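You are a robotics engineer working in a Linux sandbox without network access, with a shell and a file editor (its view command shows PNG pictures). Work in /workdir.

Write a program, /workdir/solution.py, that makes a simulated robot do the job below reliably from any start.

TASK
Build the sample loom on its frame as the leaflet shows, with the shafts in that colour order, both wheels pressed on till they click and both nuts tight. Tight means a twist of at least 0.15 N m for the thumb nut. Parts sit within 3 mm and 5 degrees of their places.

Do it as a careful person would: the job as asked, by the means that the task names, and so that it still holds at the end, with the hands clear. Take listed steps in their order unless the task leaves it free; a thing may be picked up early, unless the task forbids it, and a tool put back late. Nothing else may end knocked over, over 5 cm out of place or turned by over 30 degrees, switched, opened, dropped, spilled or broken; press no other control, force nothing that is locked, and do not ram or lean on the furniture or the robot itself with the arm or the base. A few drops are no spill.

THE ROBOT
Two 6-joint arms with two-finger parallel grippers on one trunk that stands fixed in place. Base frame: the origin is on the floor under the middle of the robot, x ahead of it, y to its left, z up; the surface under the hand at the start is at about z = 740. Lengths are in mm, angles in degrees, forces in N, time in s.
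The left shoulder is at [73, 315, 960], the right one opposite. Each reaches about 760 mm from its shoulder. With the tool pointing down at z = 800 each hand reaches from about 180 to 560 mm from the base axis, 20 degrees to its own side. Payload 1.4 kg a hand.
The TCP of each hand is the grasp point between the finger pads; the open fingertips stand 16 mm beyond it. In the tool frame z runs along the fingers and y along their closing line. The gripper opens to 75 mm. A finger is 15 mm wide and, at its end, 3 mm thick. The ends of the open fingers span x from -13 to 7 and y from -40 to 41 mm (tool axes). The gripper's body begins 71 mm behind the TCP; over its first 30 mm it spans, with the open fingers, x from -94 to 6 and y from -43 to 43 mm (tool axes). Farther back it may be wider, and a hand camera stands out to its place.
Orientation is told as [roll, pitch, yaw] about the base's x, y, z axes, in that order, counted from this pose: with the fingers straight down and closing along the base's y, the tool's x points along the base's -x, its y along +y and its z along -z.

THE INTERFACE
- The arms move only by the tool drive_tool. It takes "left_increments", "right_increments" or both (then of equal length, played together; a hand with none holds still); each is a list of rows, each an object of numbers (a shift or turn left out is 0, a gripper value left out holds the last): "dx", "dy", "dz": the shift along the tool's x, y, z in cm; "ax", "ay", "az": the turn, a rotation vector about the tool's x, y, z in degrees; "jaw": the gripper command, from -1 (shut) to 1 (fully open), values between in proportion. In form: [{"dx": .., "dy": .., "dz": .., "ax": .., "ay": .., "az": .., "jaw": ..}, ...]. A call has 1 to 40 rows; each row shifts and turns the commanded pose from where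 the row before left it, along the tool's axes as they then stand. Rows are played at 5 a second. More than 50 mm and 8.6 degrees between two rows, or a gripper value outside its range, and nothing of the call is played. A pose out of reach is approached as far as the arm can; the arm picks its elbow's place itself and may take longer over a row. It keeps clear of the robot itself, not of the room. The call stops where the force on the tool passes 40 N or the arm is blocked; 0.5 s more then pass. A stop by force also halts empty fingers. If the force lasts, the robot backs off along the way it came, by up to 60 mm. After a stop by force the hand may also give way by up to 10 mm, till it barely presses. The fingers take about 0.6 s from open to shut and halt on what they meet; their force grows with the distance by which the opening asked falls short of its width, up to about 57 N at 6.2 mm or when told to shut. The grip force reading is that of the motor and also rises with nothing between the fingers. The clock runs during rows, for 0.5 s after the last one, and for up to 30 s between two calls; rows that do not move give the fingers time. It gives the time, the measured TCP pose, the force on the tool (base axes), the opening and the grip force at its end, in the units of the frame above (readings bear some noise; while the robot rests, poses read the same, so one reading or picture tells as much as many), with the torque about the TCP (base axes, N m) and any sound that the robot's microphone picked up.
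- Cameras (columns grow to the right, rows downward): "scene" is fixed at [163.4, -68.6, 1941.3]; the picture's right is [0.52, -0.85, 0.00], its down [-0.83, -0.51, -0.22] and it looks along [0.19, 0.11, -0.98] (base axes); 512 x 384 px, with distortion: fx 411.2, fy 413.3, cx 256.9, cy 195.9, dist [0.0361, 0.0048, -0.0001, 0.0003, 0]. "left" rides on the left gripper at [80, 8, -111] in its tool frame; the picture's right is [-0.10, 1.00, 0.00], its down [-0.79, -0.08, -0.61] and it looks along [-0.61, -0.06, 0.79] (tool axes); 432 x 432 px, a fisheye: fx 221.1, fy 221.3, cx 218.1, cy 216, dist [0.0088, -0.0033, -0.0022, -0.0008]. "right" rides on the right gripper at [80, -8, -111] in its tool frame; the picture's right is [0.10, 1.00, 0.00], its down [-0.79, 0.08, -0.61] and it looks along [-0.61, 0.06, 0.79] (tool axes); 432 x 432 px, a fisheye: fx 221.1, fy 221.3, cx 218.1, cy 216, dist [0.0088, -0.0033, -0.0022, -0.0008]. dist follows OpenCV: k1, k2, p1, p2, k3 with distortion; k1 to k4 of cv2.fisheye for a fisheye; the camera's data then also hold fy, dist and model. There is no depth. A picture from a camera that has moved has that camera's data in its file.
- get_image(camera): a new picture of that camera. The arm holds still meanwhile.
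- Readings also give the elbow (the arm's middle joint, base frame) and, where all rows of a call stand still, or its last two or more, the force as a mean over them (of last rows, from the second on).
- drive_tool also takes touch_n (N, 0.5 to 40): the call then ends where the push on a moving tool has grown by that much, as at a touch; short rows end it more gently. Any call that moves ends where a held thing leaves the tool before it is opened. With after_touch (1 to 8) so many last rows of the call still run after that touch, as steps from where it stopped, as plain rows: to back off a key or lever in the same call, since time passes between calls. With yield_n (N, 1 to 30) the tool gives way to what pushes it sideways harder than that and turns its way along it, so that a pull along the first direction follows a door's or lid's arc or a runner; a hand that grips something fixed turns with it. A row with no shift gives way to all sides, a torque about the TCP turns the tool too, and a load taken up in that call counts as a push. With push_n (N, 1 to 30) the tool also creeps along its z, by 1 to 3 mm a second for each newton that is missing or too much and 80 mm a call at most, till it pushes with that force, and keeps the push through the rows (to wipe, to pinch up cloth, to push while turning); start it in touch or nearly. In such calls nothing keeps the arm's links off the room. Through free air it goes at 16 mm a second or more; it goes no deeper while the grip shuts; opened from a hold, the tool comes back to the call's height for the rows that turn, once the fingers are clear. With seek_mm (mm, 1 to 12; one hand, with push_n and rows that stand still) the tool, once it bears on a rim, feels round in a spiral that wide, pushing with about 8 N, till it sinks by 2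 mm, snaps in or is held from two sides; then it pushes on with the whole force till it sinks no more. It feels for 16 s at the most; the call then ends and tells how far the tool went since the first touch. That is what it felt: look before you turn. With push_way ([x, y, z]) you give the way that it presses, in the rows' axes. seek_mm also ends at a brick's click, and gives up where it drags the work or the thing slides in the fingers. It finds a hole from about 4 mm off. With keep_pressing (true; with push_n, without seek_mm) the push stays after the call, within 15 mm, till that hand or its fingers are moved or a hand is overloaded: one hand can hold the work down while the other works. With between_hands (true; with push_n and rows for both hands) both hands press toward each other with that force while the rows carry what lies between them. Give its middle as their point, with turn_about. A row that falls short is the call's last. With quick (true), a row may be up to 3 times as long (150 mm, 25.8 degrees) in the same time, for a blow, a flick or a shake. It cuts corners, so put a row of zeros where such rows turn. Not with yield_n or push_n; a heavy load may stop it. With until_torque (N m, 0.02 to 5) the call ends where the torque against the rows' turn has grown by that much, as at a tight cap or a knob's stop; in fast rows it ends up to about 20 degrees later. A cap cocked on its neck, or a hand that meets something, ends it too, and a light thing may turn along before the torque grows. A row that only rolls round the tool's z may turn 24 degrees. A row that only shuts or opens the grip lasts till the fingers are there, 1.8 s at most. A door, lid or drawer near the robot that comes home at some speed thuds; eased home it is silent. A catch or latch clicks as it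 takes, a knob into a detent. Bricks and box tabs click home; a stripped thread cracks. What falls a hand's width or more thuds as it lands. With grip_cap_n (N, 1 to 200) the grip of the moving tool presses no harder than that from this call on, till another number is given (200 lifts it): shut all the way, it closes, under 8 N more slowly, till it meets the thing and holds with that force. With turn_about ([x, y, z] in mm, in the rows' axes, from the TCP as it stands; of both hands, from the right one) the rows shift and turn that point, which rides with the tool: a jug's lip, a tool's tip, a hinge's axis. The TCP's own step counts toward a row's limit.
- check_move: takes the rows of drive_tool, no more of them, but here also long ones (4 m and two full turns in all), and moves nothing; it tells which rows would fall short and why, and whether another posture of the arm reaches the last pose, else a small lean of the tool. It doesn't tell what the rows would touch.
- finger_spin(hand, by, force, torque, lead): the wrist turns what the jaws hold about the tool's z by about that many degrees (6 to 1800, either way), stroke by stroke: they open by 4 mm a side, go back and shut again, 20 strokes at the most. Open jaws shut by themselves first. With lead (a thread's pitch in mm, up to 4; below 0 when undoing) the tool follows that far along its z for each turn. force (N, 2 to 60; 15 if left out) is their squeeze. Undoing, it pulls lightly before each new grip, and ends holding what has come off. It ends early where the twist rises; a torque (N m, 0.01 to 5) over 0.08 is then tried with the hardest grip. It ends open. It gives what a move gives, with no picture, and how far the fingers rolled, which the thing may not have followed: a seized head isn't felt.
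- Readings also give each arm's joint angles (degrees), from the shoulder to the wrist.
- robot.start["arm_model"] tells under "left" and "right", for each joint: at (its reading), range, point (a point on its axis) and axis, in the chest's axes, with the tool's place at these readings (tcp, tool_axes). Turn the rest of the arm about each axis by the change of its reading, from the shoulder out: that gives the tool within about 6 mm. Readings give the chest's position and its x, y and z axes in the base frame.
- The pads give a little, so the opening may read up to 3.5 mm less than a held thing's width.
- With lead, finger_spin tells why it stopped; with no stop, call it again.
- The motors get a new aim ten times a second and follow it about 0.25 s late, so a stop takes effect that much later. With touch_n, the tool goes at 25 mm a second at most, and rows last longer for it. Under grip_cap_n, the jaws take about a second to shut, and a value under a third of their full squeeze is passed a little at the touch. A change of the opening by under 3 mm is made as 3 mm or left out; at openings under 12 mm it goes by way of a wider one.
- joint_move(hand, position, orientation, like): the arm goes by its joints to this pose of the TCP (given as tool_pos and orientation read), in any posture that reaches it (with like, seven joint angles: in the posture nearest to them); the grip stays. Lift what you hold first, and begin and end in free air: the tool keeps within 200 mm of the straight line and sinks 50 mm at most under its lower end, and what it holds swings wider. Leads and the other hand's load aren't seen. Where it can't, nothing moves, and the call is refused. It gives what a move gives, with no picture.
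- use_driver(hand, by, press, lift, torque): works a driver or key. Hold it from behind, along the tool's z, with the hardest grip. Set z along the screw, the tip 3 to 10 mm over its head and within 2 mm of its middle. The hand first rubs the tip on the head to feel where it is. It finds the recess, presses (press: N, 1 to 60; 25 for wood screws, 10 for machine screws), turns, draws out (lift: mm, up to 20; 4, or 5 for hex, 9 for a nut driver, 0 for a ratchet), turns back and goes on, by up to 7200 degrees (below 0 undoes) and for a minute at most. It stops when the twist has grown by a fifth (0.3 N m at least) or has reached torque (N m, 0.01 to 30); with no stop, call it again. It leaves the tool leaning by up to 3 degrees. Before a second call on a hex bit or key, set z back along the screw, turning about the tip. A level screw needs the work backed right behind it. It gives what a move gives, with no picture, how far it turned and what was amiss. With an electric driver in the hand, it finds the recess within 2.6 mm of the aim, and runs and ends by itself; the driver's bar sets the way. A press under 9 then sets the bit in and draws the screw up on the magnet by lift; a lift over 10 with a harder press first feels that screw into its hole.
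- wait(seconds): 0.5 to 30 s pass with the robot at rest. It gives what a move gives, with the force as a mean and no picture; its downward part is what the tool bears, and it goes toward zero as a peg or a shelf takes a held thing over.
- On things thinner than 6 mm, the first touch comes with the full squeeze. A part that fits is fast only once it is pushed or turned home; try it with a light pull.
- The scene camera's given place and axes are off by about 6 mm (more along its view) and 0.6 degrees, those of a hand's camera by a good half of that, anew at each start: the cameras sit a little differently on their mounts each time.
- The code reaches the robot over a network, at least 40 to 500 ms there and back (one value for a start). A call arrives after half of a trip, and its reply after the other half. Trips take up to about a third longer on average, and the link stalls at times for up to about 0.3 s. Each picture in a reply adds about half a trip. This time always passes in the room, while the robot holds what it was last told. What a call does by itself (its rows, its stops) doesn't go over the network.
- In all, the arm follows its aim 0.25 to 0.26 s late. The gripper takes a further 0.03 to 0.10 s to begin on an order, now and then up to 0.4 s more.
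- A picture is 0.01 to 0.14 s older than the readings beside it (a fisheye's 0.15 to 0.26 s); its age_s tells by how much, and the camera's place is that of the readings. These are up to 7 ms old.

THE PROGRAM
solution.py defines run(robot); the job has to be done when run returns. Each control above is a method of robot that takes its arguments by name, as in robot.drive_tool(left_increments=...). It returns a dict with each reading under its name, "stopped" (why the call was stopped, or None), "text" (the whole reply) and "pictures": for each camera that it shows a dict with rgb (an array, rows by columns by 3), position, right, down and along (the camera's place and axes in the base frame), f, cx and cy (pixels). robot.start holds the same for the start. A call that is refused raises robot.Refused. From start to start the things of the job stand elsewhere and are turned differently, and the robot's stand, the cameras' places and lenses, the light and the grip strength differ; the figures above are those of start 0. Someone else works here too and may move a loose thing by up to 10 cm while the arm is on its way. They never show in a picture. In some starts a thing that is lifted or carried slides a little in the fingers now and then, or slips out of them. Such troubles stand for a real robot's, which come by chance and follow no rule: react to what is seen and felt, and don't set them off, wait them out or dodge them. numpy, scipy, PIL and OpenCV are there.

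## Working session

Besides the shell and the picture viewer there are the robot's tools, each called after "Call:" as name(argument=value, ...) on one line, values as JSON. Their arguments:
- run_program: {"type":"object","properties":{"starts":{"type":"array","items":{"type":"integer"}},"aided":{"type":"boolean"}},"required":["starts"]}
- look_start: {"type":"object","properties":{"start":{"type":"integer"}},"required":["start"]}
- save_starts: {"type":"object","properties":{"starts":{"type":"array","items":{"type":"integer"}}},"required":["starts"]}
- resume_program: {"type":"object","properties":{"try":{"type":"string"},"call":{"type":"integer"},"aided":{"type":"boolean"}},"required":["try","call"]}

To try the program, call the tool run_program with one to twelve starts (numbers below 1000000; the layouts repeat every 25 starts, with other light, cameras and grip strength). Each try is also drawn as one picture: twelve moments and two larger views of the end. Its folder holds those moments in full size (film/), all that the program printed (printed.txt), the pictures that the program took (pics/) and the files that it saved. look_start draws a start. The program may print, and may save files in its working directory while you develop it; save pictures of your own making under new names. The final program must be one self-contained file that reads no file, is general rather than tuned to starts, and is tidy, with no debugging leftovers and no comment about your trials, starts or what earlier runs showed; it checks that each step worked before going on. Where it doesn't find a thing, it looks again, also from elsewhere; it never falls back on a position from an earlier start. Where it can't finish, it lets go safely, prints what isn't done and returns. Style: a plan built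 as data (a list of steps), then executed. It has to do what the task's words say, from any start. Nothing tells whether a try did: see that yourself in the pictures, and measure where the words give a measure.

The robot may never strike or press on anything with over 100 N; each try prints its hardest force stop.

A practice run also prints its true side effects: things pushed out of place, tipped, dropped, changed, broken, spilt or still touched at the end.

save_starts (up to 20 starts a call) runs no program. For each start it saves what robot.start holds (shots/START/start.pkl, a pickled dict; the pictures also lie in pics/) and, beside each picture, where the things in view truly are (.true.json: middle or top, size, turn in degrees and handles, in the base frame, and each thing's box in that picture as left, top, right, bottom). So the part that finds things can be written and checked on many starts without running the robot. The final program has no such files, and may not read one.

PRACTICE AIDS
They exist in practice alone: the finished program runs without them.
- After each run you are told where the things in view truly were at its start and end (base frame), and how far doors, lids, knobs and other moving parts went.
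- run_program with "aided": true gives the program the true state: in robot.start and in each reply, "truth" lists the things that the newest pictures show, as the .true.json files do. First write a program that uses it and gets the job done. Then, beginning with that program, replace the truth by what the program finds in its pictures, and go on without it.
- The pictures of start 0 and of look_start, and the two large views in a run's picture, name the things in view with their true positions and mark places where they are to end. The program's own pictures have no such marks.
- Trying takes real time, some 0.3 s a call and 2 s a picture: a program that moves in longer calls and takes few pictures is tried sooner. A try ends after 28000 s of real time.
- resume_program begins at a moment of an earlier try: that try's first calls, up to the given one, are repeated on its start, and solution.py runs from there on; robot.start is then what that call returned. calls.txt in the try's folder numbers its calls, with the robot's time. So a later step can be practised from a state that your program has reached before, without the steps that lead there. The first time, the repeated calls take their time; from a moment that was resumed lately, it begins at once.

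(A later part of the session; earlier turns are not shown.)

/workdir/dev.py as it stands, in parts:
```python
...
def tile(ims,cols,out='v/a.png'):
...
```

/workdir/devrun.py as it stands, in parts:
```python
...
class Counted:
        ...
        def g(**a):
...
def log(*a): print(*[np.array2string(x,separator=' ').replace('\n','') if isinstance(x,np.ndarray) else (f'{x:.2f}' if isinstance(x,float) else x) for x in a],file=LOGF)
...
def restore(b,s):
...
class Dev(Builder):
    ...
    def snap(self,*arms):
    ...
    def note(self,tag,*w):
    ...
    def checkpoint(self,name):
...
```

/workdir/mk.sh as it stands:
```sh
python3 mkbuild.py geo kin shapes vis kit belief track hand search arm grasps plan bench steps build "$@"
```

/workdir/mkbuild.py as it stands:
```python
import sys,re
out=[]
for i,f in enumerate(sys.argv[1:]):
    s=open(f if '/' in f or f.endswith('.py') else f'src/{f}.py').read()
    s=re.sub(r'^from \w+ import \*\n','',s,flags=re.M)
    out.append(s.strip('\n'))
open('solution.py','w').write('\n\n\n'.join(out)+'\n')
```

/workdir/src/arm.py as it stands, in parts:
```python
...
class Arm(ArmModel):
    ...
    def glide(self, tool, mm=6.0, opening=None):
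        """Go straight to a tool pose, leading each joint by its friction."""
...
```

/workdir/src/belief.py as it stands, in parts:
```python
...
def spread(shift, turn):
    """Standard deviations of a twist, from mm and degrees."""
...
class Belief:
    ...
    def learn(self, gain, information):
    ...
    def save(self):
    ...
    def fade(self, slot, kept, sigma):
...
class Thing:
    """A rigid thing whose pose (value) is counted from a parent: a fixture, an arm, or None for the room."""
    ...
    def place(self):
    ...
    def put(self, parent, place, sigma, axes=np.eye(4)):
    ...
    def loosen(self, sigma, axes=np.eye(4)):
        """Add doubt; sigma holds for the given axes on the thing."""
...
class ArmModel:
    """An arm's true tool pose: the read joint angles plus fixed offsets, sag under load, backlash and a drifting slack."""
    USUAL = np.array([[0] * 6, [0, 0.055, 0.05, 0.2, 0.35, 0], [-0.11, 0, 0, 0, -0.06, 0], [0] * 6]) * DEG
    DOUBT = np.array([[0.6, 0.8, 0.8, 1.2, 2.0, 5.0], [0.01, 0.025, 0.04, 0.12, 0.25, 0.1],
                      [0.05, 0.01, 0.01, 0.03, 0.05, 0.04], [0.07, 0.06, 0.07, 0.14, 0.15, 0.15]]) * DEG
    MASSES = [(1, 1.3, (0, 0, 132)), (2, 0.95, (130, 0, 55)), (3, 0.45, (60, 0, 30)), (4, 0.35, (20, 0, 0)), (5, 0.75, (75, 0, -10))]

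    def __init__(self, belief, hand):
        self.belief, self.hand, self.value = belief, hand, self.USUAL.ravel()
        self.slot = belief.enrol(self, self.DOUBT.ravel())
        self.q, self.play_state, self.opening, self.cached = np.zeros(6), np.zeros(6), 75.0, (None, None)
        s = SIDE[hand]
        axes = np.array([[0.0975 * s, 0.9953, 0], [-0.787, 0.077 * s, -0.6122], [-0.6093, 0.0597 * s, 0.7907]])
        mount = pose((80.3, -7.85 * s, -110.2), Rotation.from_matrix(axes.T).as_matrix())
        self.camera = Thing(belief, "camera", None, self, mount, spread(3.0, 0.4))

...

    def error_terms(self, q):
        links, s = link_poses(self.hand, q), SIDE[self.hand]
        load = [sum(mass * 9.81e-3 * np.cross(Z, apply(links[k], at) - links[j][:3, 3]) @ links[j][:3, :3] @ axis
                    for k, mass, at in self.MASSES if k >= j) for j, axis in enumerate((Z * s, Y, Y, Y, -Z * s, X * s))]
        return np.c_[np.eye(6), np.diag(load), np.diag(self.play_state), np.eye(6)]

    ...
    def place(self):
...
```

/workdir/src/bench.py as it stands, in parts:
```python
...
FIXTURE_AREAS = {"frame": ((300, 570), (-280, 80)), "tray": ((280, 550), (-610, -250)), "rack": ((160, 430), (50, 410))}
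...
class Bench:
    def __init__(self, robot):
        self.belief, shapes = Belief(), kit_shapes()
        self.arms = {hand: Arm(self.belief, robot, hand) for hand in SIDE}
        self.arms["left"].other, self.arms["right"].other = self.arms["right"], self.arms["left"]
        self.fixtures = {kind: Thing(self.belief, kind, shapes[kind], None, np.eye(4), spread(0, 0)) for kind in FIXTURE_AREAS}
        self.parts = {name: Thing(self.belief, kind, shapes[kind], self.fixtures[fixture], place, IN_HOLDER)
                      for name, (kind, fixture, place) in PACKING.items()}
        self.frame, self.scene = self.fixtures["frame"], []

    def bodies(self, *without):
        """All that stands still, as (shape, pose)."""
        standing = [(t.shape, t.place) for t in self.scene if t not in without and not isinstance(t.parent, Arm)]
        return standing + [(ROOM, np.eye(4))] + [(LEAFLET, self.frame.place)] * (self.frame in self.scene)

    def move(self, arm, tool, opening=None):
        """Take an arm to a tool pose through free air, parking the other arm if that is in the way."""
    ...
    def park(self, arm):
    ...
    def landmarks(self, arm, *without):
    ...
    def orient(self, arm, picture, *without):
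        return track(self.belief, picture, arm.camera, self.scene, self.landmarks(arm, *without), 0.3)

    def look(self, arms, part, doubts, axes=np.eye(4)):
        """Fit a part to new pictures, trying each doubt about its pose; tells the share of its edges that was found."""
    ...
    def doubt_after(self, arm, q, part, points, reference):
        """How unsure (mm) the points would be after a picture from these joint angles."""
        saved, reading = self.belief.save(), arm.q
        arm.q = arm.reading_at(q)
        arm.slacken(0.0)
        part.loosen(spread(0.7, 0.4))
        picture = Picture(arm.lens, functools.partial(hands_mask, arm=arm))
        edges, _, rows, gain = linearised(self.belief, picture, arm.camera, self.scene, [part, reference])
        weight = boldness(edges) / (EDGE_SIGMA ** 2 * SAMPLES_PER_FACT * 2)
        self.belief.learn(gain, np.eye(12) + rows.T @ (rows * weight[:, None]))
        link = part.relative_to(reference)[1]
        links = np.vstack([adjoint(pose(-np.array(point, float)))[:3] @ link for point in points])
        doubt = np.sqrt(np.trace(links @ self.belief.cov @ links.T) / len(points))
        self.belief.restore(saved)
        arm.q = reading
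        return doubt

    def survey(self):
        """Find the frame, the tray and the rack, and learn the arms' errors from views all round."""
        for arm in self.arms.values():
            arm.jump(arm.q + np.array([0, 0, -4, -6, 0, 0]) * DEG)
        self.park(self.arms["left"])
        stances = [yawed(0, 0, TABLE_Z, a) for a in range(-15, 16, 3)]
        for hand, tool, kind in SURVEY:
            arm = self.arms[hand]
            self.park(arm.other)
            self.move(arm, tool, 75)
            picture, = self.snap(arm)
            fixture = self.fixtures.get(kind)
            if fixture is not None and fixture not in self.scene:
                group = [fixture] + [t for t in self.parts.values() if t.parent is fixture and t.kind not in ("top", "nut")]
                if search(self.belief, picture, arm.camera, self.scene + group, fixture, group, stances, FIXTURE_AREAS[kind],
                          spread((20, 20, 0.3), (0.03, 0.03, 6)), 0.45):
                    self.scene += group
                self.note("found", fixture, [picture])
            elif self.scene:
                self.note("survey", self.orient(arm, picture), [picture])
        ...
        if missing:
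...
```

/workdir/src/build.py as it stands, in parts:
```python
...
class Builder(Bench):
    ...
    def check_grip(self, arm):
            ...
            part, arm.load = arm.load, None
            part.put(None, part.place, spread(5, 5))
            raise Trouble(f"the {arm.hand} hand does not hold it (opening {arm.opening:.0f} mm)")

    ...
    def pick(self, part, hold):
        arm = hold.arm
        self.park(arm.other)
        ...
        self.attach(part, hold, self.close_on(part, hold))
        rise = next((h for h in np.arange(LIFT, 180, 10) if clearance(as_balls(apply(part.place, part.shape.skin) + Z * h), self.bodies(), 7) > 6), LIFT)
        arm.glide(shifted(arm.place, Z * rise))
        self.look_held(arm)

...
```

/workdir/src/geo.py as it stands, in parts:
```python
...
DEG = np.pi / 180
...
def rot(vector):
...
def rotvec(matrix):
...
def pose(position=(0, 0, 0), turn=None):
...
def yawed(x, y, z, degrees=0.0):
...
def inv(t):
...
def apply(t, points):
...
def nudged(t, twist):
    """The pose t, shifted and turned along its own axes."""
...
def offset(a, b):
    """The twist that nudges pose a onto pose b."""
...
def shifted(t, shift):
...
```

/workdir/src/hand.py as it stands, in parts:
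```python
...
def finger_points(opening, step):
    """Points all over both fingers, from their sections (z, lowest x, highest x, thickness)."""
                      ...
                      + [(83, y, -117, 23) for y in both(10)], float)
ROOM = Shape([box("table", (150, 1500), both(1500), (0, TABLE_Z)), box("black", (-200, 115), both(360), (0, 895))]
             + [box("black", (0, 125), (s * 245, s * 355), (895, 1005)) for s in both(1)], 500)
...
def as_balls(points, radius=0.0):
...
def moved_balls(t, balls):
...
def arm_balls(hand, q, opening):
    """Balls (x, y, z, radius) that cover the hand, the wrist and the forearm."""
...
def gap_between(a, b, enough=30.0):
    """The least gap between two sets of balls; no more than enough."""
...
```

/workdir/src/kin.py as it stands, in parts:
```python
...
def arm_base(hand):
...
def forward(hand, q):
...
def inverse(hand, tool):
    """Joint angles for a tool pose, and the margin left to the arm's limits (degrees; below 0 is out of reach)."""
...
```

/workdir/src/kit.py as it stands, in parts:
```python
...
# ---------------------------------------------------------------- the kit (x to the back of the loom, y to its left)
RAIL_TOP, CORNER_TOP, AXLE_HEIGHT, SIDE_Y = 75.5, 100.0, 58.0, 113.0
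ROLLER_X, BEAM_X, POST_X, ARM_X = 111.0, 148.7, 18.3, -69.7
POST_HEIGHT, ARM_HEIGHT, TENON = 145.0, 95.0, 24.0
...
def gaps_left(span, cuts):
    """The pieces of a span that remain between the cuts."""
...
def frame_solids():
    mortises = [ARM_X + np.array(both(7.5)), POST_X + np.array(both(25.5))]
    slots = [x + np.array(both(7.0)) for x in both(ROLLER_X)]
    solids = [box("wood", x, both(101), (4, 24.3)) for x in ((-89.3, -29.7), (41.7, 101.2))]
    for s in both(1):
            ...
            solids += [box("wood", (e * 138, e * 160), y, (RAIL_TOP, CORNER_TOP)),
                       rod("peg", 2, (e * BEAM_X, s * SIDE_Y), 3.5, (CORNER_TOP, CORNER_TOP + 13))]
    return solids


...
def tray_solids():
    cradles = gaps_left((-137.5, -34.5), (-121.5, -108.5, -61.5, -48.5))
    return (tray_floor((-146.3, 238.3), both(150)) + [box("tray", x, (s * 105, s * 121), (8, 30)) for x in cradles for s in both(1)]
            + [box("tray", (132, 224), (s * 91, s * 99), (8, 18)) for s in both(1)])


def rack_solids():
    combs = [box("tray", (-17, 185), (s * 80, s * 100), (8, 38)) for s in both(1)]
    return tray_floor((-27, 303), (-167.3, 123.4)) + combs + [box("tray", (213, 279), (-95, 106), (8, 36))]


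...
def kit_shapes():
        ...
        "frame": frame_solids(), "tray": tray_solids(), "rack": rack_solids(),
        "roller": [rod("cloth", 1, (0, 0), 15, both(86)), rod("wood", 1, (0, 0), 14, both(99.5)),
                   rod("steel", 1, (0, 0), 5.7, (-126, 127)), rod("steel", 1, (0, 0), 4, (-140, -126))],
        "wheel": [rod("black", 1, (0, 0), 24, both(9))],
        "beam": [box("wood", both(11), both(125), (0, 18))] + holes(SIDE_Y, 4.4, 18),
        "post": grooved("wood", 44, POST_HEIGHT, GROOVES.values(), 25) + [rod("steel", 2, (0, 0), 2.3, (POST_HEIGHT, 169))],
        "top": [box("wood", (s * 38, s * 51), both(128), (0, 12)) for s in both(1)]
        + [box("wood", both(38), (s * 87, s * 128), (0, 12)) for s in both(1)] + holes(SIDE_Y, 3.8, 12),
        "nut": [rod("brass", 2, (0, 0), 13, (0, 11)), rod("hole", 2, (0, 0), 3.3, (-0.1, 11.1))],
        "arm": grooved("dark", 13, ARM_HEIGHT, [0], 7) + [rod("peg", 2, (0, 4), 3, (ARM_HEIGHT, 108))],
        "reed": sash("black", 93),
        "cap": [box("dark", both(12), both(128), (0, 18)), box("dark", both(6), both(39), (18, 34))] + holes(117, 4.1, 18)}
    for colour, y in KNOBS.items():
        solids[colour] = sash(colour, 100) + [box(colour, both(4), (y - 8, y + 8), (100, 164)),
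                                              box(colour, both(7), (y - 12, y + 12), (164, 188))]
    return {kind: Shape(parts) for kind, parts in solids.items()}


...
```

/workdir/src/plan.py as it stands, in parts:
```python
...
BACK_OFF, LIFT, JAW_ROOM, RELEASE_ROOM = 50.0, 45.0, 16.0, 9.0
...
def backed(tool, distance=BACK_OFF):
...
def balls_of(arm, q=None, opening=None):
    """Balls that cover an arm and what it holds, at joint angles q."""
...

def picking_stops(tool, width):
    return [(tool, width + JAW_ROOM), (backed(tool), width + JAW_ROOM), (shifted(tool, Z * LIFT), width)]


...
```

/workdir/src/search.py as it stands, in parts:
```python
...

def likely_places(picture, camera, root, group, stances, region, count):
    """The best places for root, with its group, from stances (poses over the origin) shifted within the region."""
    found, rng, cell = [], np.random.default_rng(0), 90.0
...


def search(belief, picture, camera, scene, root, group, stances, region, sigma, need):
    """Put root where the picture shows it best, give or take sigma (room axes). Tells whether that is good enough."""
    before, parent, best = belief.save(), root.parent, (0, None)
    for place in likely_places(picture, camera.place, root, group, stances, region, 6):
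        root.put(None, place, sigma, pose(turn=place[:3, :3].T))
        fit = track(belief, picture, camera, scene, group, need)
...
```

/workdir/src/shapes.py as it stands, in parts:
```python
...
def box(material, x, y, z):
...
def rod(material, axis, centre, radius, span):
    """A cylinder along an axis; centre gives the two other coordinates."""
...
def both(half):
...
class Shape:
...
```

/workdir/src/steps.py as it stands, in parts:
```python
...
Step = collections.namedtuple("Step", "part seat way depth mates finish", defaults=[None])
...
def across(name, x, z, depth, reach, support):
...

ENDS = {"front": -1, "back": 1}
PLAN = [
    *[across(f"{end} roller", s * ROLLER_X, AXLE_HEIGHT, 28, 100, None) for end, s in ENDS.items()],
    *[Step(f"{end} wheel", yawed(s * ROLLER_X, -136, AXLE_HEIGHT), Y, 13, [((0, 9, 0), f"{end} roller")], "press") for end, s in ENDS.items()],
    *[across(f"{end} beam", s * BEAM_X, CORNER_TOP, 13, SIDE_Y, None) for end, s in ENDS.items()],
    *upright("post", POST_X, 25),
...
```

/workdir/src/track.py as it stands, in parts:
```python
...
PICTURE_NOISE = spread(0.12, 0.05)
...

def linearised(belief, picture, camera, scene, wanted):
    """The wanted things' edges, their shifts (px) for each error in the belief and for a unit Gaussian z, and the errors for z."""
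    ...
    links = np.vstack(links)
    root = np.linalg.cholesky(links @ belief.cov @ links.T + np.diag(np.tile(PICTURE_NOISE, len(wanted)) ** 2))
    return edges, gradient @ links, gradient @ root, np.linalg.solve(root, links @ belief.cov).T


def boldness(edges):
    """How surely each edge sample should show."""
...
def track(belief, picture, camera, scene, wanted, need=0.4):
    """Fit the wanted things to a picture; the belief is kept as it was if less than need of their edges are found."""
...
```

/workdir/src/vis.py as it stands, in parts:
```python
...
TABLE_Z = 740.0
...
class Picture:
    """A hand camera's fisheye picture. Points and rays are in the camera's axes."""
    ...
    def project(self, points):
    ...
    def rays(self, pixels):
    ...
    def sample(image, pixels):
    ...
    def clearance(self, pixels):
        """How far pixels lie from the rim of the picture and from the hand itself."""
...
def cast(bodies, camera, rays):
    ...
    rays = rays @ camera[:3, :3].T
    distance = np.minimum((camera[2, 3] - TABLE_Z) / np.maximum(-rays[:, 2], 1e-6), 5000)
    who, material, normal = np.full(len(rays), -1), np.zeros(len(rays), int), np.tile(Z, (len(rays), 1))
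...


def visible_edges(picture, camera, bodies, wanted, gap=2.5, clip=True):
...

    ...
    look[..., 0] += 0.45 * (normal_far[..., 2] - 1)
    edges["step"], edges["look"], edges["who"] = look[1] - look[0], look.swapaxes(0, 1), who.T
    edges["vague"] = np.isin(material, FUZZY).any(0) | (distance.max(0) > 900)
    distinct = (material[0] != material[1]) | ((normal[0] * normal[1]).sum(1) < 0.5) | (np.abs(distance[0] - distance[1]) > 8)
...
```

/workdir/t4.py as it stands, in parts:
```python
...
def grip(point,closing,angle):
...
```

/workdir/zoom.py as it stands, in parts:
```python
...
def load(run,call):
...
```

```bash
cd /workdir && cat > t10.py <<'E'
from ba import *
from scipy.optimize import least_squares
V,FX=pickle.load(open('ba.pkl','rb'));V=[v for v in V if v['world']==0 and v['share']>0.45]
b,_=load('015',44)
def res(x,full=False):
    W=pose(x[:3],rot(x[3:6]));out=[]
    for v in V:
        a=b.arms[v['hand']];p=x[6+24*(v['hand']=='right'):][:24];a.play_state=v['play']
        q=v['q']+a.error_terms(v['q'])[:,:18]@p[:18]
        out.append(offset(nudged(forward(a.hand,q)@M[a.hand],p[18:]),W@v['C'])/spread(1,1))
    out=np.array(out)
    if full: return out
    pri=np.r_[ArmModel.USUAL[:3].ravel(),np.zeros(6)];sd=np.r_[ArmModel.DOUBT[:3].ravel(),spread(3,.4)]
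    return np.r_[(out/np.r_[[0.8]*3,[0.2]*3]).ravel(),(x[6:30]-pri)/sd,(x[30:]-pri)/sd,x[:6]/spread((20,20,.3),(.03,.03,3))]
class R: start=pickle.load(open('shots/3/start.pkl','rb'))
M={h:a.camera.value for h,a in Builder(R).arms.items()}
r=least_squares(res,np.zeros(54),loss='soft_l1');o=res(r.x,True)
np.set_printoptions(precision=2)
for v,e in zip(V,o): print(v['id'][1],v['hand'][0],round(v['share'],2),(v['q']/DEG).round().astype(int),e)
for k in (6,30): print((r.x[k:k+18]/DEG).reshape(3,6),r.x[k+18:k+24]/spread(1,1))
print(r.x[:6]/spread(1,1),np.sqrt((o**2).mean(0)))
E
python3 t10.py
```

```text
6 r 0.7 [28 33 53 75 92  7] [ 1.16 -0.66 -0.32  0.03 -0.1  -0.12]
9 r 0.7 [-17  32  60  75  88  -7] [ 1.13  0.38  0.21 -0.1  -0.11 -0.02]
12 r 0.69 [ -9   8  92  64  59 -59] [-0.07 -0.07  0.28 -0.01 -0.1   0.08]
15 r 0.58 [  8  12  86  71 113  61] [-0.46 -0.11  0.34 -0.05 -0.05  0.09]
18 r 0.63 [-47   3 103  72  42 -84] [-1.04 -0.02 -0.34 -0.29 -0.    0.11]
21 r 0.52 [ 32 -13 113  58 124  51] [ 0.16  0.33  0.07  0.06 -0.11 -0.13]
25 l 0.74 [11 18 66 75 90  1] [ 0.5   0.6   0.02  0.01 -0.02 -0.04]
28 l 0.75 [ 18  14  71  77  67 -46] [-0.76 -0.34 -0.    0.07  0.3   0.16]
31 l 0.79 [ 23  18  68  75 111  43] [ 0.86  1.22  0.14  0.12 -0.   -0.03]
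34 l 0.73 [-40 -16 105  76  42 -68] [ 0.03  0.16  0.08 -0.08 -0.1  -0.03]
37 l 0.72 [23 26 60 56 88 -1] [ 1.08 -1.02 -0.99 -0.19 -0.04 -0.02]
40 l 0.73 [ 49  -5  90  76 124  58] [-0.44  0.18 -0.26 -0.03  0.09  0.08]
44 r 0.59 [  4   5 138  39  91 -84] [ 0.45 -0.46 -0.28 -0.03 -0.04  0.  ]
47 r 0.56 [  5  12 140  30  93 -83] [ 0.79 -4.04 -2.75 -0.17  0.1  -0.23]
44 l 0.49 [ 24  46  92  58  20 -52] [ 1.54 -0.07 -0.54 -0.17  0.13 -0.2 ]
49 l 0.59 [ 50  22 128  16  76 -77] [-0.35 -0.27 -0.48  0.45 -0.01 -0.06]
54 l 0.78 [ 51  19 155 -53 103 -30] [ 0.   -1.02  0.39 -0.32  0.01  0.1 ]
59 l 0.57 [ 35  28 117  -3  74 -32] [-0.04 -0.91  0.01  0.05  0.34  0.07]
64 l 0.76 [ 38  33  99  36 148  60] [ 0.11 -0.72 -0.41 -0.25 -0.07  0.09]
69 l 0.68 [ 26  32 106  19  99  22] [-0.43  0.01 -0.15  0.18 -0.13 -0.  ]
74 l 0.63 [ 29  40  93   9  70 -36] [-0.1  -0.29  1.06  0.08 -0.04  0.09]
79 l 0.78 [ 30  25 132 -38 143  66] [ 1.19  0.26  1.03 -0.02 -0.25 -0.09]
85 l 0.75 [ 15  31 121 -14  18 -69] [-1.43 -0.04  0.86 -0.11  0.27 -0.03]
91 l 0.7 [ 37   4 161 -61 108  29] [ 0.61 -0.09  0.33  0.07 -0.08  0.3 ]
97 l 0.74 [ 40  35  97  77 145  94] [-0.92 -0.73 -0.22 -0.16  0.22 -0.39]
103 l 0.76 [  5  29  89  34 138  93] [-0.02  0.46  0.62  0.12  0.05 -0.05]
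108 l 0.81 [ 15  55  46  74 171  89] [ 0.2   0.5  -0.5  -0.13 -0.46 -0.03]
113 l 0.69 [ -6  28 104 -12  86  64] [-0.55  0.5   0.62 -0.05  0.11  0.04]
119 l 0.63 [ 14  41  71  45  75 -71] [ 0.08  0.25 -0.23  0.06  0.07 -0.03]
125 l 0.75 [ 10  31  84  28 146  57] [-0.37  0.33 -0.74 -0.   -0.13 -0.11]
131 l 0.61 [-8 62 45 46 68 17] [-0.01  0.15  0.29  0.06 -0.17  0.2 ]
136 l 0.72 [  0  19 103  29 127  95] [-0.08  0.45 -0.84  0.17 -0.03 -0.04]
143 r 0.71 [ 24  44  92  -3  61 -52] [ 0.13 -1.23 -0.2   0.13  0.07 -0.12]
148 r 0.87 [ 13  51  91 -23  33 -18] [-1.04  0.08 -3.16  0.1  -0.2   0.21]
154 r 0.59 [-53  39 131 -33  23  13] [-0.61 -0.15  0.3  -0.33  0.12  0.09]
164 r 0.56 [ -38   12  134   29   47 -100] [-0.72  0.29  0.52 -0.2   0.03  0.09]
169 r 0.46 [ 14  29 125 -12 116  27] [ 1.38 -1.29  0.71 -0.36  0.21  0.  ]
175 r 0.84 [  9  51  82  70  49 -78] [ 0.06  0.17  0.73  0.32 -0.23 -0.18]
181 r 0.51 [ 12  48  86  22 128  45] [-1.13  0.76  0.38  0.11  0.02  0.04]
186 r 0.75 [  3  38 108 -14  51 -15] [ 0.62  0.68  0.3   0.11  0.   -0.21]
191 r 0.51 [  5  47 113 -41 116  72] [-0.17  0.72 -1.4   0.29  0.21  0.01]
197 r 0.79 [  4  42 111 -18  43 -81] [-0.14  0.89  0.2   0.27  0.23  0.16]
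[[-0.29  0.15  0.29 -2.14  0.33 -0.13]
 [-0.    0.04 -0.    0.27  0.34  0.  ]
 [-0.05  0.   -0.    0.   -0.07 -0.01]] [-0.76  1.17 -7.17 -0.39 -0.02  0.02]
[[-0.03 -0.1  -0.18 -2.7  -1.   -1.79]
 [-0.    0.05  0.07  0.32  0.38  0.  ]
 [-0.09  0.   -0.   -0.01 -0.09 -0.01]] [ 1.09 -0.32  3.24  0.09 -0.02 -0.08]
[-12.53   1.     0.1    0.01   0.68   0.22] [0.71 0.85 0.83 0.18 0.16 0.13]
```

```bash
cd /workdir && cat > t10.py <<'E'
from ba import *
from scipy.optimize import least_squares
import kin
V,FX=pickle.load(open('ba.pkl','rb'));V=[v for v in V if v['world']==0 and v['share']>0.45 and v['id'][1] not in (47,148)]
b,_=load('015',44)
np.set_printoptions(precision=2)
class R: start=pickle.load(open('shots/3/start.pkl','rb'))
M={h:a.camera.value for h,a in Builder(R).arms.items()}
for v in V:
    a=b.arms[v['hand']];a.play_state=v['play'];v['E']=a.error_terms(v['q'])[:,:18]
def res(x,sb,sl,full=False):
    W=pose(x[:3],rot(x[3:6]));out=[]
    for v in V:
        h=v['hand'];p=x[6+34*(h=='right'):][:34]
        kin.UPPER_ARM=264+p[30];kin.FOREARM=(245+p[31],60+p[32]);kin.WRIST=74+p[33]
        B=pose(arm_base(h))
        out.append(offset(nudged(nudged(B,p[24:30])@inv(B)@forward(h,v['q']+v['E']@p[:18])@M[h],p[18:24]),W@v['C'])/spread(1,1))
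    out=np.array(out)
    if full: return out
    pri=np.r_[ArmModel.USUAL[:3].ravel(),np.zeros(16)];sd=np.r_[ArmModel.DOUBT[:3].ravel(),spread((3,3,6),.4),sb,[sl]*4]
    return np.r_[(out/np.r_[[0.7]*3,[0.17]*3]).ravel(),(x[6:40]-pri)/sd,(x[40:]-pri)/sd,x[:6]/spread((20,20,.3),(.003,.003,3))]
for sb,sl in ((spread(.01,.001),.01),(spread(2,.001),.01),(spread(.01,.5),.01),(spread(.01,.001),2),(spread(2,.5),2)):
    r=least_squares(res,np.zeros(74),args=(sb,sl),x_scale='jac');o=res(r.x,sb,sl,True);print(round(2*r.cost),np.sqrt((o**2).mean(0)))
    for k in (6,40): print('   ',r.x[k:k+6]/DEG,r.x[k+7:k+11]/DEG,r.x[k+18:k+21],r.x[k+24:k+30]/spread(1,1),r.x[k+30:k+34])
E
python3 t10.py
```

```text
416 [0.79 0.79 0.67 0.3  0.22 0.21]
    [-0.24 -0.4   0.38 -2.12  0.53 -0.19] [ 0.03 -0.02  0.28  0.15] [-0.91  1.35 -7.49] [ 0.  0. -0.  0. -0.  0.] [-0.  0.  0. -0.]
    [-0.01 -0.68 -0.16 -2.63 -0.94 -1.79] [0.03 0.07 0.32 0.06] [ 1.1 -0.1  3. ] [-0. -0.  0. -0. -0. -0.] [-0. -0. -0. -0.]
412 [0.77 0.78 0.66 0.3  0.22 0.21]
    [-0.19 -0.39  0.32 -2.08  0.53 -0.16] [ 0.03 -0.02  0.28  0.15] [-0.93  1.46 -7.49] [ 0.22  0.31 -0.09  0.   -0.    0.  ] [-0.  0. -0. -0.]
    [ 0.   -0.56 -0.17 -2.73 -0.94 -1.77] [0.03 0.07 0.33 0.1 ] [ 1.12 -0.6   3.21] [-0.2  -0.31  1.25 -0.   -0.    0.  ] [-0. -0. -0. -0.]
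187 [0.63 0.56 0.56 0.15 0.14 0.11]
    [-0.19  0.23  0.25 -2.11  0.29 -0.09] [0.05 0.   0.31 0.41] [-0.69  1.48 -7.09] [ 0.    0.   -0.   -0.01 -0.89  0.13] [-0.  0.  0. -0.]
    [ 0.03  0.26 -0.29 -2.66 -1.08 -1.74] [0.04 0.07 0.31 0.54] [0.87 0.07 3.32] [-0.   -0.    0.   -0.11 -1.    0.02] [-0. -0. -0. -0.]
409 [0.76 0.75 0.68 0.3  0.22 0.21]
    [-0.24 -0.48  0.1  -1.8   0.53 -0.18] [ 0.03 -0.02  0.27  0.15] [-0.92  1.41 -7.48] [ 0.  0.  0.  0. -0.  0.] [-0.3   0.54 -1.18 -0.15]
    [-0.02 -0.45 -0.52 -2.41 -0.95 -1.8 ] [0.03 0.07 0.3  0.08] [ 1.22 -0.55  3.28] [-0. -0.  0. -0. -0. -0.] [-0.35 -0.17 -0.85 -1.03]
178 [0.6  0.52 0.56 0.15 0.14 0.12]
    [-0.14  0.2  -0.09 -1.81  0.3  -0.06] [0.05 0.01 0.29 0.41] [-0.71  1.61 -7.05] [ 0.19  0.51 -0.27 -0.   -0.9   0.1 ] [-0.28  0.49 -0.92 -0.23]
    [ 0.03  0.33 -0.55 -2.44 -1.09 -1.7 ] [0.04 0.07 0.29 0.57] [ 1.   -0.23  3.55] [-0.18 -0.52  0.37 -0.12 -1.    0.02] [-0.59  0.23 -0.73 -0.55]
```

```bash
cd /workdir && cat > t11.py <<'E'
from zoom import *
G=pickle.load(open('runs/010_start3/grip.pkl','rb'));print(len(G),type(G[0]),[type(x) for x in G[0]])
E
python3 t11.py; ls runs/010_start3; tail -30 t7.py
```

```text
7 <class 'tuple'> [<class 'str'>, <class 'dict'>, <class 'dict'>]
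calls.txt
film
film.png
grip.pkl
log.pkl
pics
printed.txt
solution.py
from dev import *
from grasps import *
SH=kit_shapes()
for k in SITES:
    t=time.time();print(k,len(grasps_on(k,SH[k])),round(time.time()-t,1),len(SH[k].skin))
# leaflet position
for s in [0,5,9,12,19,24]:
    L=pickle.load(open(f'runs/011_start{s}/log.pkl','rb'))
    B=Belief();A={h:ArmModel(B,h) for h in SIDE};h,r,d=L[0];a=A[h];a.take_reading(r);p=Picture(d)
    F=Thing(B,'frame',SH['frame'],None,yawed(0,0,0),spread(1,1));search(B,p,a.camera,[F],F,[F],[yawed(0,0,740,a) for a in range(-12,13,3)],((300,570),(-260,100)),lambda T:spread((7,7,.3),(.03,.03,3)),.4)
    h,r,d=L[3];a.take_reading(r);p=Picture(d)
    G=np.stack(np.meshgrid(np.arange(400,-400,-2.),np.arange(400,100,-2.)),-1)[...,::-1];G=np.dstack([G,G[...,:1]*0])
    h,r,d=L[7];a=A[h];a.take_reading(r);p=Picture(d);track(B,p,a.camera,[F],[F])
    im=p.sample(p.rgb,p.project(apply(inv(a.camera.place)@F.place,G)))[:,:,::-1].copy()
    for x in (200,250,300): cv2.line(im,(0,(400-x)//2),(400,(400-x)//2),(255,255,0))
    globals().setdefault('ims',[]).append(im)
tile(ims,3)
```

```bash
cd /workdir && cat > rep.py <<'E'
def rep(f,*pairs):
    p=f if '.' in f else f'src/{f}.py';s=open(p).read()
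    for a,b in zip(pairs[::2],pairs[1::2]):
        assert s.count(a)==1,(f,a,s.count(a))
        s=s.replace(a,b)
    open(p,'w').write(s)
def between(f,a,b,new):
    p=f if '.' in f else f'src/{f}.py';s=open(p).read();i=s.index(a);j=s.index(b,i) if b else len(s);open(p,'w').write(s[:i]+new+s[j:])
E
python3 - <<'E'
from rep import *
rep('kit','RAIL_TOP, CORNER_TOP, AXLE_HEIGHT, SIDE_Y = 75.5, 100.0, 58.0, 113.0','RAIL_TOP, CORNER_TOP, AXLE_HEIGHT, SIDE_Y = 75.2, 100.3, 58.0, 113.0',
'ROLLER_X, BEAM_X, POST_X, ARM_X = 111.0, 148.7, 18.3, -69.7','ROLLER_X, BEAM_X = {"front": -112.0, "back": 108.0}, {"front": -149.0, "back": 149.0}\nPOST_X, ARM_X = 18.0, -70.0',
'both(7.0)) for x in both(ROLLER_X)]','both(6.5)) for x in ROLLER_X.values()]',
'(4, 24.3)) for x in ((-89.3, -29.7), (41.7, 101.2))]','(4, 25)) for x in ((-89.8, -30.2), (40.5, 100))]',
'rod("peg", 2, (e * BEAM_X, s * SIDE_Y), 3.5, (CORNER_TOP, CORNER_TOP + 13))','rod("peg", 2, (e * BEAM_X["back"], s * SIDE_Y), 3.8, (CORNER_TOP, CORNER_TOP + 14))',
'gaps_left((-137.5, -34.5), (-121.5, -108.5, -61.5, -48.5))','gaps_left((-135.5, -35.5), (-122, -108, -62, -48))',
'box("tray", (132, 224), (s * 91, s * 99), (8, 18))','box("tray", (131, 226), (s * 87, s * 99), (8, 18))',
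'(-95, 106), (8, 36))','(-95, 106), (8, 35.3))',
'rod("cloth", 1, (0, 0), 15, both(86)), rod("wood", 1, (0, 0), 14, both(99.5))','rod("cloth", 1, (0, 0), 15.3, both(87)), rod("wood", 1, (0, 0), 13.7, both(100.3))',
'rod("steel", 1, (0, 0), 5.7, (-126, 127)), rod("steel", 1, (0, 0), 4, (-140, -126))','rod("steel", 1, (0, 0), 5.7, (-126.5, 127)), rod("steel", 1, (0, 0), 4.6, (-140, -126.5))',
'[rod("black", 1, (0, 0), 24, both(9))]','[rod("black", 1, (0, 0), 23.6, both(9)), rod("hole", 1, (0, 0), 4.8, both(9.1))]',
'(0, 0), 2.3, (POST_HEIGHT, 169)','(0, 0), 2.8, (POST_HEIGHT, 168.5)',
'(s * 87, s * 128)','(s * 89, s * 128)',
'(0, 4), 3, (ARM_HEIGHT, 108)','(0, 4), 3.3, (ARM_HEIGHT, 107.5)',
'box("dark", both(6), both(39), (18, 34))','box("dark", both(6.8), both(38), (18, 34))',
'box(colour, both(7), (y - 12','box(colour, both(6.3), (y - 12')
rep('steps','''    *[across(f"{end} roller", s * ROLLER_X, AXLE_HEIGHT, 28, 100, None) for end, s in ENDS.items()],
    *[Step(f"{end} wheel", yawed(s * ROLLER_X, -136, AXLE_HEIGHT), Y, 13, [((0, 9, 0), f"{end} roller")], "press") for end, s in ENDS.items()],
    *[across(f"{end} beam", s * BEAM_X, CORNER_TOP, 13, SIDE_Y, None) for end, s in ENDS.items()],''',
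'''    *[across(f"{end} roller", x, AXLE_HEIGHT, 23, 110, None) for end, x in ROLLER_X.items()],
    *[Step(f"{end} wheel", yawed(x, -136, AXLE_HEIGHT), Y, 14, [((0, 9, 0), f"{end} roller")], "press") for end, x in ROLLER_X.items()],
    *[across(f"{end} beam", x, CORNER_TOP, 15, SIDE_Y, None) for end, x in BEAM_X.items()],''','ENDS = {"front": -1, "back": 1}\n','')
rep('belief','[0, 0.055, 0.05, 0.2, 0.35, 0], [-0.11, 0, 0, 0, -0.06, 0]','[0, 0.05, 0.045, 0.26, 0.42, 0], [-0.1, 0, 0, 0, -0.07, 0]','mount, spread(3.0, 0.4))','mount, spread((2.5, 2.5, 5.5), 0.4))')
# table as a thing
rep('vis','''    distance = np.minimum((camera[2, 3] - TABLE_Z) / np.maximum(-rays[:, 2], 1e-6), 5000)''','''    distance = np.minimum((camera[2, 3] - TABLE_Z + 15) / np.maximum(-rays[:, 2], 1e-6), 5000)''')
rep('track','''    root = np.linalg.cholesky(links @ belief.cov @ links.T + np.diag(np.tile(PICTURE_NOISE, len(wanted)) ** 2))
    return edges, gradient @ links, gradient @ root, np.linalg.solve(root, links @ belief.cov).T
''','''    root = np.linalg.cholesky(links @ belief.cov @ links.T + np.diag(np.tile(PICTURE_NOISE, len(wanted)) ** 2))
    biases = edge_biases(picture, edges)
    gain = np.pad(np.linalg.solve(root, links @ belief.cov).T, ((0, 0), (0, biases.shape[1])))
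    return edges, gradient @ links, np.c_[gradient @ root, biases], gain
''','def linearised(','''def edge_biases(picture, edges):
    """Shifts (px) that many edges may share: the outlines of a material look swollen, or light bleeds into dark."""
    own = edges["who"] == edges["body"][:, None]
    outward = (own[:, 0] * 1.0 - own[:, 1]) * np.hypot(0.15, 0.22 * picture.focal[0] / edges["range"])
    material = np.where(own[:, 0], *edges["material"].T)
    return np.c_[outward[:, None] * (material[:, None] == np.unique(material)), 0.15 * np.tanh(3 * edges["step"][:, 0])]


def linearised(''')
rep('vis','''    edges["step"], edges["look"], edges["who"] = look[1] - look[0], look.swapaxes(0, 1), who.T
''','''    edges.update(step=look[1] - look[0], look=look.swapaxes(0, 1), who=who.T, material=material.T)
''')
rep('bench','self.belief.learn(gain, np.eye(12) + rows.T','self.belief.learn(gain, np.eye(rows.shape[1]) + rows.T')
rep('search','''def likely_places(picture, camera, root, group, stances, region, count):
    """The best places for root, with its group, from stances (poses over the origin) shifted within the region."""''',
'''def likely_places(picture, camera, root, group, stances, region, count):
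    """The best places for root, with its group, from stances (poses over the origin) shifted within the region (table axes)."""''',
'''def search(belief, picture, camera, scene, root, group, stances, region, sigma, need):
    """Put root where the picture shows it best, give or take sigma (room axes). Tells whether that is good enough."""''',
'''def search(belief, picture, camera, scene, table, root, group, stances, region, sigma, need):
    """Put root on the table where the picture shows it best, give or take sigma. Tells whether that is good enough."""''',
'''    for place in likely_places(picture, camera.place, root, group, stances, region, 6):
        root.put(None, place,''','''    for place in likely_places(picture, inv(table.value) @ camera.place, root, group, stances, region, 6):
        root.put(table, place,''')
rep('bench','''        self.fixtures = {kind: Thing(self.belief, kind, shapes[kind], None, np.eye(4), spread(0, 0)) for kind in FIXTURE_AREAS}
''','''        self.table = Thing(self.belief, "table", None, None, np.eye(4), spread(0, 0))
        self.table.loosen(spread((0, 0, 4), (0.7, 0.7, 0)), pose((100, 0, TABLE_Z)))
        self.fixtures = {kind: Thing(self.belief, kind, shapes[kind], self.table, np.eye(4), spread(0, 0)) for kind in FIXTURE_AREAS}
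''','[(ROOM, np.eye(4))]','[(TABLE, self.table.place), (STAND, np.eye(4))]',
'self.scene + group, fixture, group,','self.scene + group, self.table, fixture, group,','spread((20, 20, 0.3), (0.03, 0.03, 6))','spread((20, 20, 0.2), (0.02, 0.02, 6))',
'''        return track(self.belief, picture, arm.camera, self.scene, self.landmarks(arm, *without), 0.3)
''','''        """Correct an arm's errors by the things that stand still; a poor fit is tried again with more doubt."""
        before, fits = self.belief.save(), []
        for doubt in (0, 3):
            self.belief.restore(before)
            arm.doubt(doubt)
            fits.append((track(self.belief, picture, arm.camera, self.scene, self.landmarks(arm, *without), 0.3), self.belief.save()))
            if fits[0][0].share > 0.68:
                break
        fit, after = fits[-1] if fits[-1][0].share > max(fits[0][0].share + 0.04, 0.3) else fits[0]
        self.belief.restore(after)
        return fit
''')
rep('belief','''    def error_terms(''','''    def doubt(self, times):
        self.belief.fade(slice(self.slot.stop - 6, self.slot.stop), 1.0, self.DOUBT[3] * times)

    def error_terms(''')
between('hand','ROOM = Shape','LEAFLET','''TABLE = Shape([box("table", (150, 1500), both(1500), (0, TABLE_Z))], 500)
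STAND = Shape([box("black", (-200, 115), both(360), (0, 895))]
              + [box("black", (0, 125), (s * 245, s * 355), (895, 1005)) for s in both(1)], 500)
''')
rep('plan','def picking_stops(tool, width):\n    return [(tool, width + JAW_ROOM), (backed(tool), width + JAW_ROOM), (shifted(tool, Z * LIFT), width)]','def picking_stops(tool, width):\n    return [(tool, width + JAW_ROOM), (backed(tool), width + JAW_ROOM), (shifted(tool, Z * LIFT), width)]')
rep('build','part.put(None, part.place, spread(5, 5))','part.put(self.table, inv(self.table.place) @ part.place, spread(5, 5))',
'''        rise = next((h for h in np.arange(LIFT, 180, 10) if clearance(as_balls(apply(part.place, part.shape.skin) + Z * h), self.bodies(), 7) > 6), LIFT)
        arm.glide(shifted(arm.place, Z * rise))''','''        up, skin = self.table.place[:3, 2], apply(part.place, part.shape.skin)
        rise = next((h for h in np.arange(LIFT, 180, 10) if clearance(as_balls(skin + up * h), self.bodies(), 7) > 6), LIFT)
        arm.glide(shifted(arm.place, up * rise))''')
E
cat > d3.py <<'E'
def run(robot):
    b=Dev(robot)
    try:
        b.survey();b.checkpoint('survey')
        for a in b.arms.values(): log(a.hand,a.value[:6]/DEG,a.value[6:12]/DEG*10,a.camera.value[:3,3])
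        log('table',b.table.place[:3,3],rotvec(b.table.place[:3,:3])/DEG*10,*[f.value[:3,3] for f in b.fixtures.values()])
        L,R=b.arms['left'],b.arms['right'];rng=np.random.default_rng(0)
        for op,views in ((30,[(Y,-30,-50,210),(X,0,-50,200),(-X,0,-50,220),(Y,-44,-170,300),(-X,-44,-170,300),(X,-44,-170,300)]),(10,[(Y,-5,-10,120),(X,0,-10,110),(-X,0,-10,120),(-Z,-10,0,150)])):
          for d,px,pz,dist in views:
            best=None
            for _ in range(6000):
                T=pose(rng.uniform((300,-150,950),(520,50,1150)),Rotation.random(random_state=rng).as_matrix());q,m=inverse('right',T)
                if m<10: continue
                t=T[:3,:3]@d;P=apply(T,(px,0,pz))
                for _ in range(6):
                  turn=Rotation.align_vectors([t,rng.normal(size=3)],[rot(X*25*DEG)@Z,X],[1e6,1])[0].as_matrix()
                  U=pose(P-t*dist,turn)@inv(L.camera.value);u,m2=inverse('left',U)
                  if m2>8 and t[2]<-0.2:
                    A,Bb=balls_of(R,q,op),balls_of(L,u)
                    if gap_between(A,Bb)>20 and clearance(np.vstack([A,Bb]),b.bodies())>25 and (best is None or t[2]<best[0]): best=t[2],T,U
            if best is None: log('none',d);continue
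            b.park(L);b.move(R,best[1],op);b.move(L,best[2]);p,=b.snap(L);b.note('survey',b.orient(L,p),[p]);log('   ',op,d,px,pz)
    except Exception:
        log(traceback.format_exc())
E
sh mk.sh devrun.py d3.py && python3 -c "import solution"
```

```text
(no output)
```

Call:
run_program(starts=[0])

```text
start 0: the program ran to its end; ended at 229 s after 85 calls; force stops 0; side effects: none; picture: runs/016_start0/film.png
truly, at the start (base frame, mm): heddle shaft middle [336.0, 327.0, 846.0], turned -90.0 degrees; heddle shaft middle [378.0, 327.0, 846.0], turned -90.0 degrees; heddle shaft middle [420.0, 327.0, 846.0], turned -90.0 degrees; heddle shaft middle [462.0, 327.0, 846.0], turned -90.0 degrees; reed middle [294.0, 327.0, 798.0], turned -90.0 degrees; castle post middle [540.0, 415.0, 848.0], turned -90.0 degrees; beater arm middle [540.0, 360.0, 818.0], turned -90.0 degrees; castle post middle [540.0, 250.0, 848.0], turned 90.0 degrees; beater arm middle [540.0, 305.0, 818.0], turned 90.0 degrees; apron roller middle [291.0, -337.0, 767.0], turned 180.0 degrees; cross beam middle [406.0, -330.0, 757.0], turned -90.0 degrees; apron roller middle [351.0, -337.0, 767.0], turned 180.0 degrees; cross beam middle [458.0, -330.0, 757.0], turned -90.0 degrees; beater cap middle [511.0, -330.0, 765.0], turned -90.0 degrees; castle top middle [584.0, -330.0, 764.0], turned -90.0 degrees; ratchet wheel middle [315.0, 187.0, 772.0], turned 0.0 degrees
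truly, at the end (base frame, mm): heddle shaft middle [336.0, 327.0, 846.0], turned -90.0 degrees; heddle shaft middle [378.0, 327.0, 846.0], turned -90.0 degrees; heddle shaft middle [420.0, 327.0, 846.0], turned -90.0 degrees; heddle shaft middle [462.0, 327.0, 846.0], turned -90.0 degrees; reed middle [294.0, 327.0, 798.0], turned -90.0 degrees; castle post middle [540.0, 415.0, 848.0], turned -90.0 degrees; beater arm middle [540.0, 360.0, 818.0], turned -90.0 degrees; castle post middle [540.0, 250.0, 848.0], turned 90.0 degrees; beater arm middle [540.0, 305.0, 818.0], turned 90.0 degrees; apron roller middle [291.0, -337.0, 767.0], turned 180.0 degrees; cross beam middle [406.0, -330.0, 757.0], turned -90.0 degrees; apron roller middle [351.0, -337.0, 767.0], turned 180.0 degrees; cross beam middle [458.0, -330.0, 757.0], turned -90.0 degrees; beater cap middle [511.0, -330.0, 765.0], turned -90.0 degrees; castle top middle [584.0, -330.0, 764.0], turned -90.0 degrees; ratchet wheel middle [315.0, 187.0, 772.0], turned 0.0 degrees
```

```bash
cd /workdir && cat runs/016*/log.txt
```

```text
   6     7s found frame 0.68 [442.   -2.8 739.2] [-0.3  0.4 -2.1]
   9    16s found tray 0.68 [ 402.1 -326.2  738.9] [-0.8  1.3 -2.6]
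  12    25s survey 882 0.72
  15    31s survey 663 0.56
  18    37s survey 549 0.62
  21    42s survey 557 0.59
  25    49s found rack 0.81 [301.  331.2 735.6] [-0.3  0.8 -2.6]
  28    64s survey 919 0.72
  31    69s survey 363 0.82
  34    74s survey 703 0.68
  37    79s survey 436 0.66
  40    83s survey 579 0.63
=== survey call 40 t 83 real 120
left [-0.1  0.4 -0.2 -1.9  0.2 -0.1] [ 0.   0.4  0.4  2.4  4.2 -0. ] [  82.9    8.4 -116.7]
right [ 0.   0.5 -0.2 -2.5 -0.9 -1.6] [0.  0.5 0.5 2.6 3.9 0. ] [  77.    -8.3 -110.3]
table [-13.1  -2.9   2. ] [-2.2 10.1 -0. ] [437.2   0.6 739.7] [ 411.9 -329.5  740.2] [298.4 327.7 740.1]
  45    98s survey 288 0.78
    30 [0. 1. 0.] -30 -50
  50   111s survey 393 0.79
    30 [1. 0. 0.] 0 -50
  55   128s survey 560 0.79
    30 [-1. -0. -0.] 0 -50
none [0. 1. 0.]
  60   141s survey 342 0.84
    30 [-1. -0. -0.] -44 -170
  65   161s survey 543 0.75
    30 [1. 0. 0.] -44 -170
  70   177s survey 390 0.81
    10 [0. 1. 0.] -5 -10
  75   192s survey 328 0.68
    10 [1. 0. 0.] 0 -10
  80   209s survey 619 0.75
    10 [-1. -0. -0.] 0 -10
  85   228s survey 49 0.88
    10 [-0. -0. -1.] -10 0
```

```bash
cd /workdir && cat > t11.py <<'E'
from zoom import *
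ims=[]
for call,ax,ctr,half,off in eval(sys.argv[1]):
    b,(L,)=load('016',call);R=b.arms['right'];p=Picture(L.lens,functools.partial(hands_mask,arm=L));b.orient(L,p)
    T=inv(L.camera.place)@R.place;n=520;g=(np.arange(n)-n/2+.5)/n*2*half
    u,v=(X,Z) if ax==1 else (Y,Z) if ax==0 else (X,Y);c=np.array(ctr,float)
    P=c+g[None,:,None]*u+g[:,None,None]*v
    im=Picture.sample(p.rgb[:,:,::-1].copy(),p.project(apply(T,P)));im=(255*(im/255.)**0.55).astype(np.uint8)
    eye=inv(T)[:3,3]
    def px(Q):
        k=(c[ax]-eye[ax])/(Q[:,ax]-eye[ax]);Q=eye+(Q-eye)*k[:,None];return np.c_[(Q-c)@u,(Q-c)@v]/half*n/2+n/2,k*n/2/half
    for s in np.arange(-400,400,off):
        a=int((s-c@u)/half*n/2+n/2);d=int((s-c@v)/half*n/2+n/2)
        if 0<a<n: im[::4,a]=(255,255,0);cv2.putText(im,str(s),(a,10),0,.35,(0,0,255),1)
        if 0<d<n: im[d,::4]=(255,255,0);cv2.putText(im,str(s),(0,d),0,.35,(0,0,255),1)
    B=moved_balls(inv(R.place),arm_balls('right',R.joints,R.opening));q,k=px(B[:,:3]);m=np.zeros((n,n),np.uint8)
    for (x,y),r in zip(q,B[:,3]*k):
        if r>0: cv2.circle(m,(int(x),int(y)),int(r),1,-1)
    F=finger_points(R.opening,2)
    for f in F:
        for z0,z1 in zip(np.arange(16,-72,-4),np.arange(12,-76,-4)):
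            cv2.fillConvexPoly(m,cv2.convexHull(px(f[(f[:,2]<=z0+.5)&(f[:,2]>=z1-.5)])[0].astype(np.int32)),1)
    cv2.drawContours(im,cv2.findContours(m,cv2.RETR_LIST,cv2.CHAIN_APPROX_NONE)[0],-1,(0,255,255),1);ims.append(im)
cv2.imwrite('v/a.png',np.vstack([np.hstack(ims[i:i+3]) for i in range(0,len(ims),3)]))
E
python3 t11.py "[(45,1,(-10,0,-90),130,20),(50,0,(0,0,-80),110,20),(55,0,(-50,0,-80),110,20),(70,1,(-15,-5,-20),50,10),(75,0,(3,0,-20),50,10),(80,0,(-15,0,-20),50,10),(60,0,(-44,0,-160),190,40),(65,0,(-44,0,-160),190,40),(85,2,(-10,0,-60),130,20)]"
```

```text
(no output)
```

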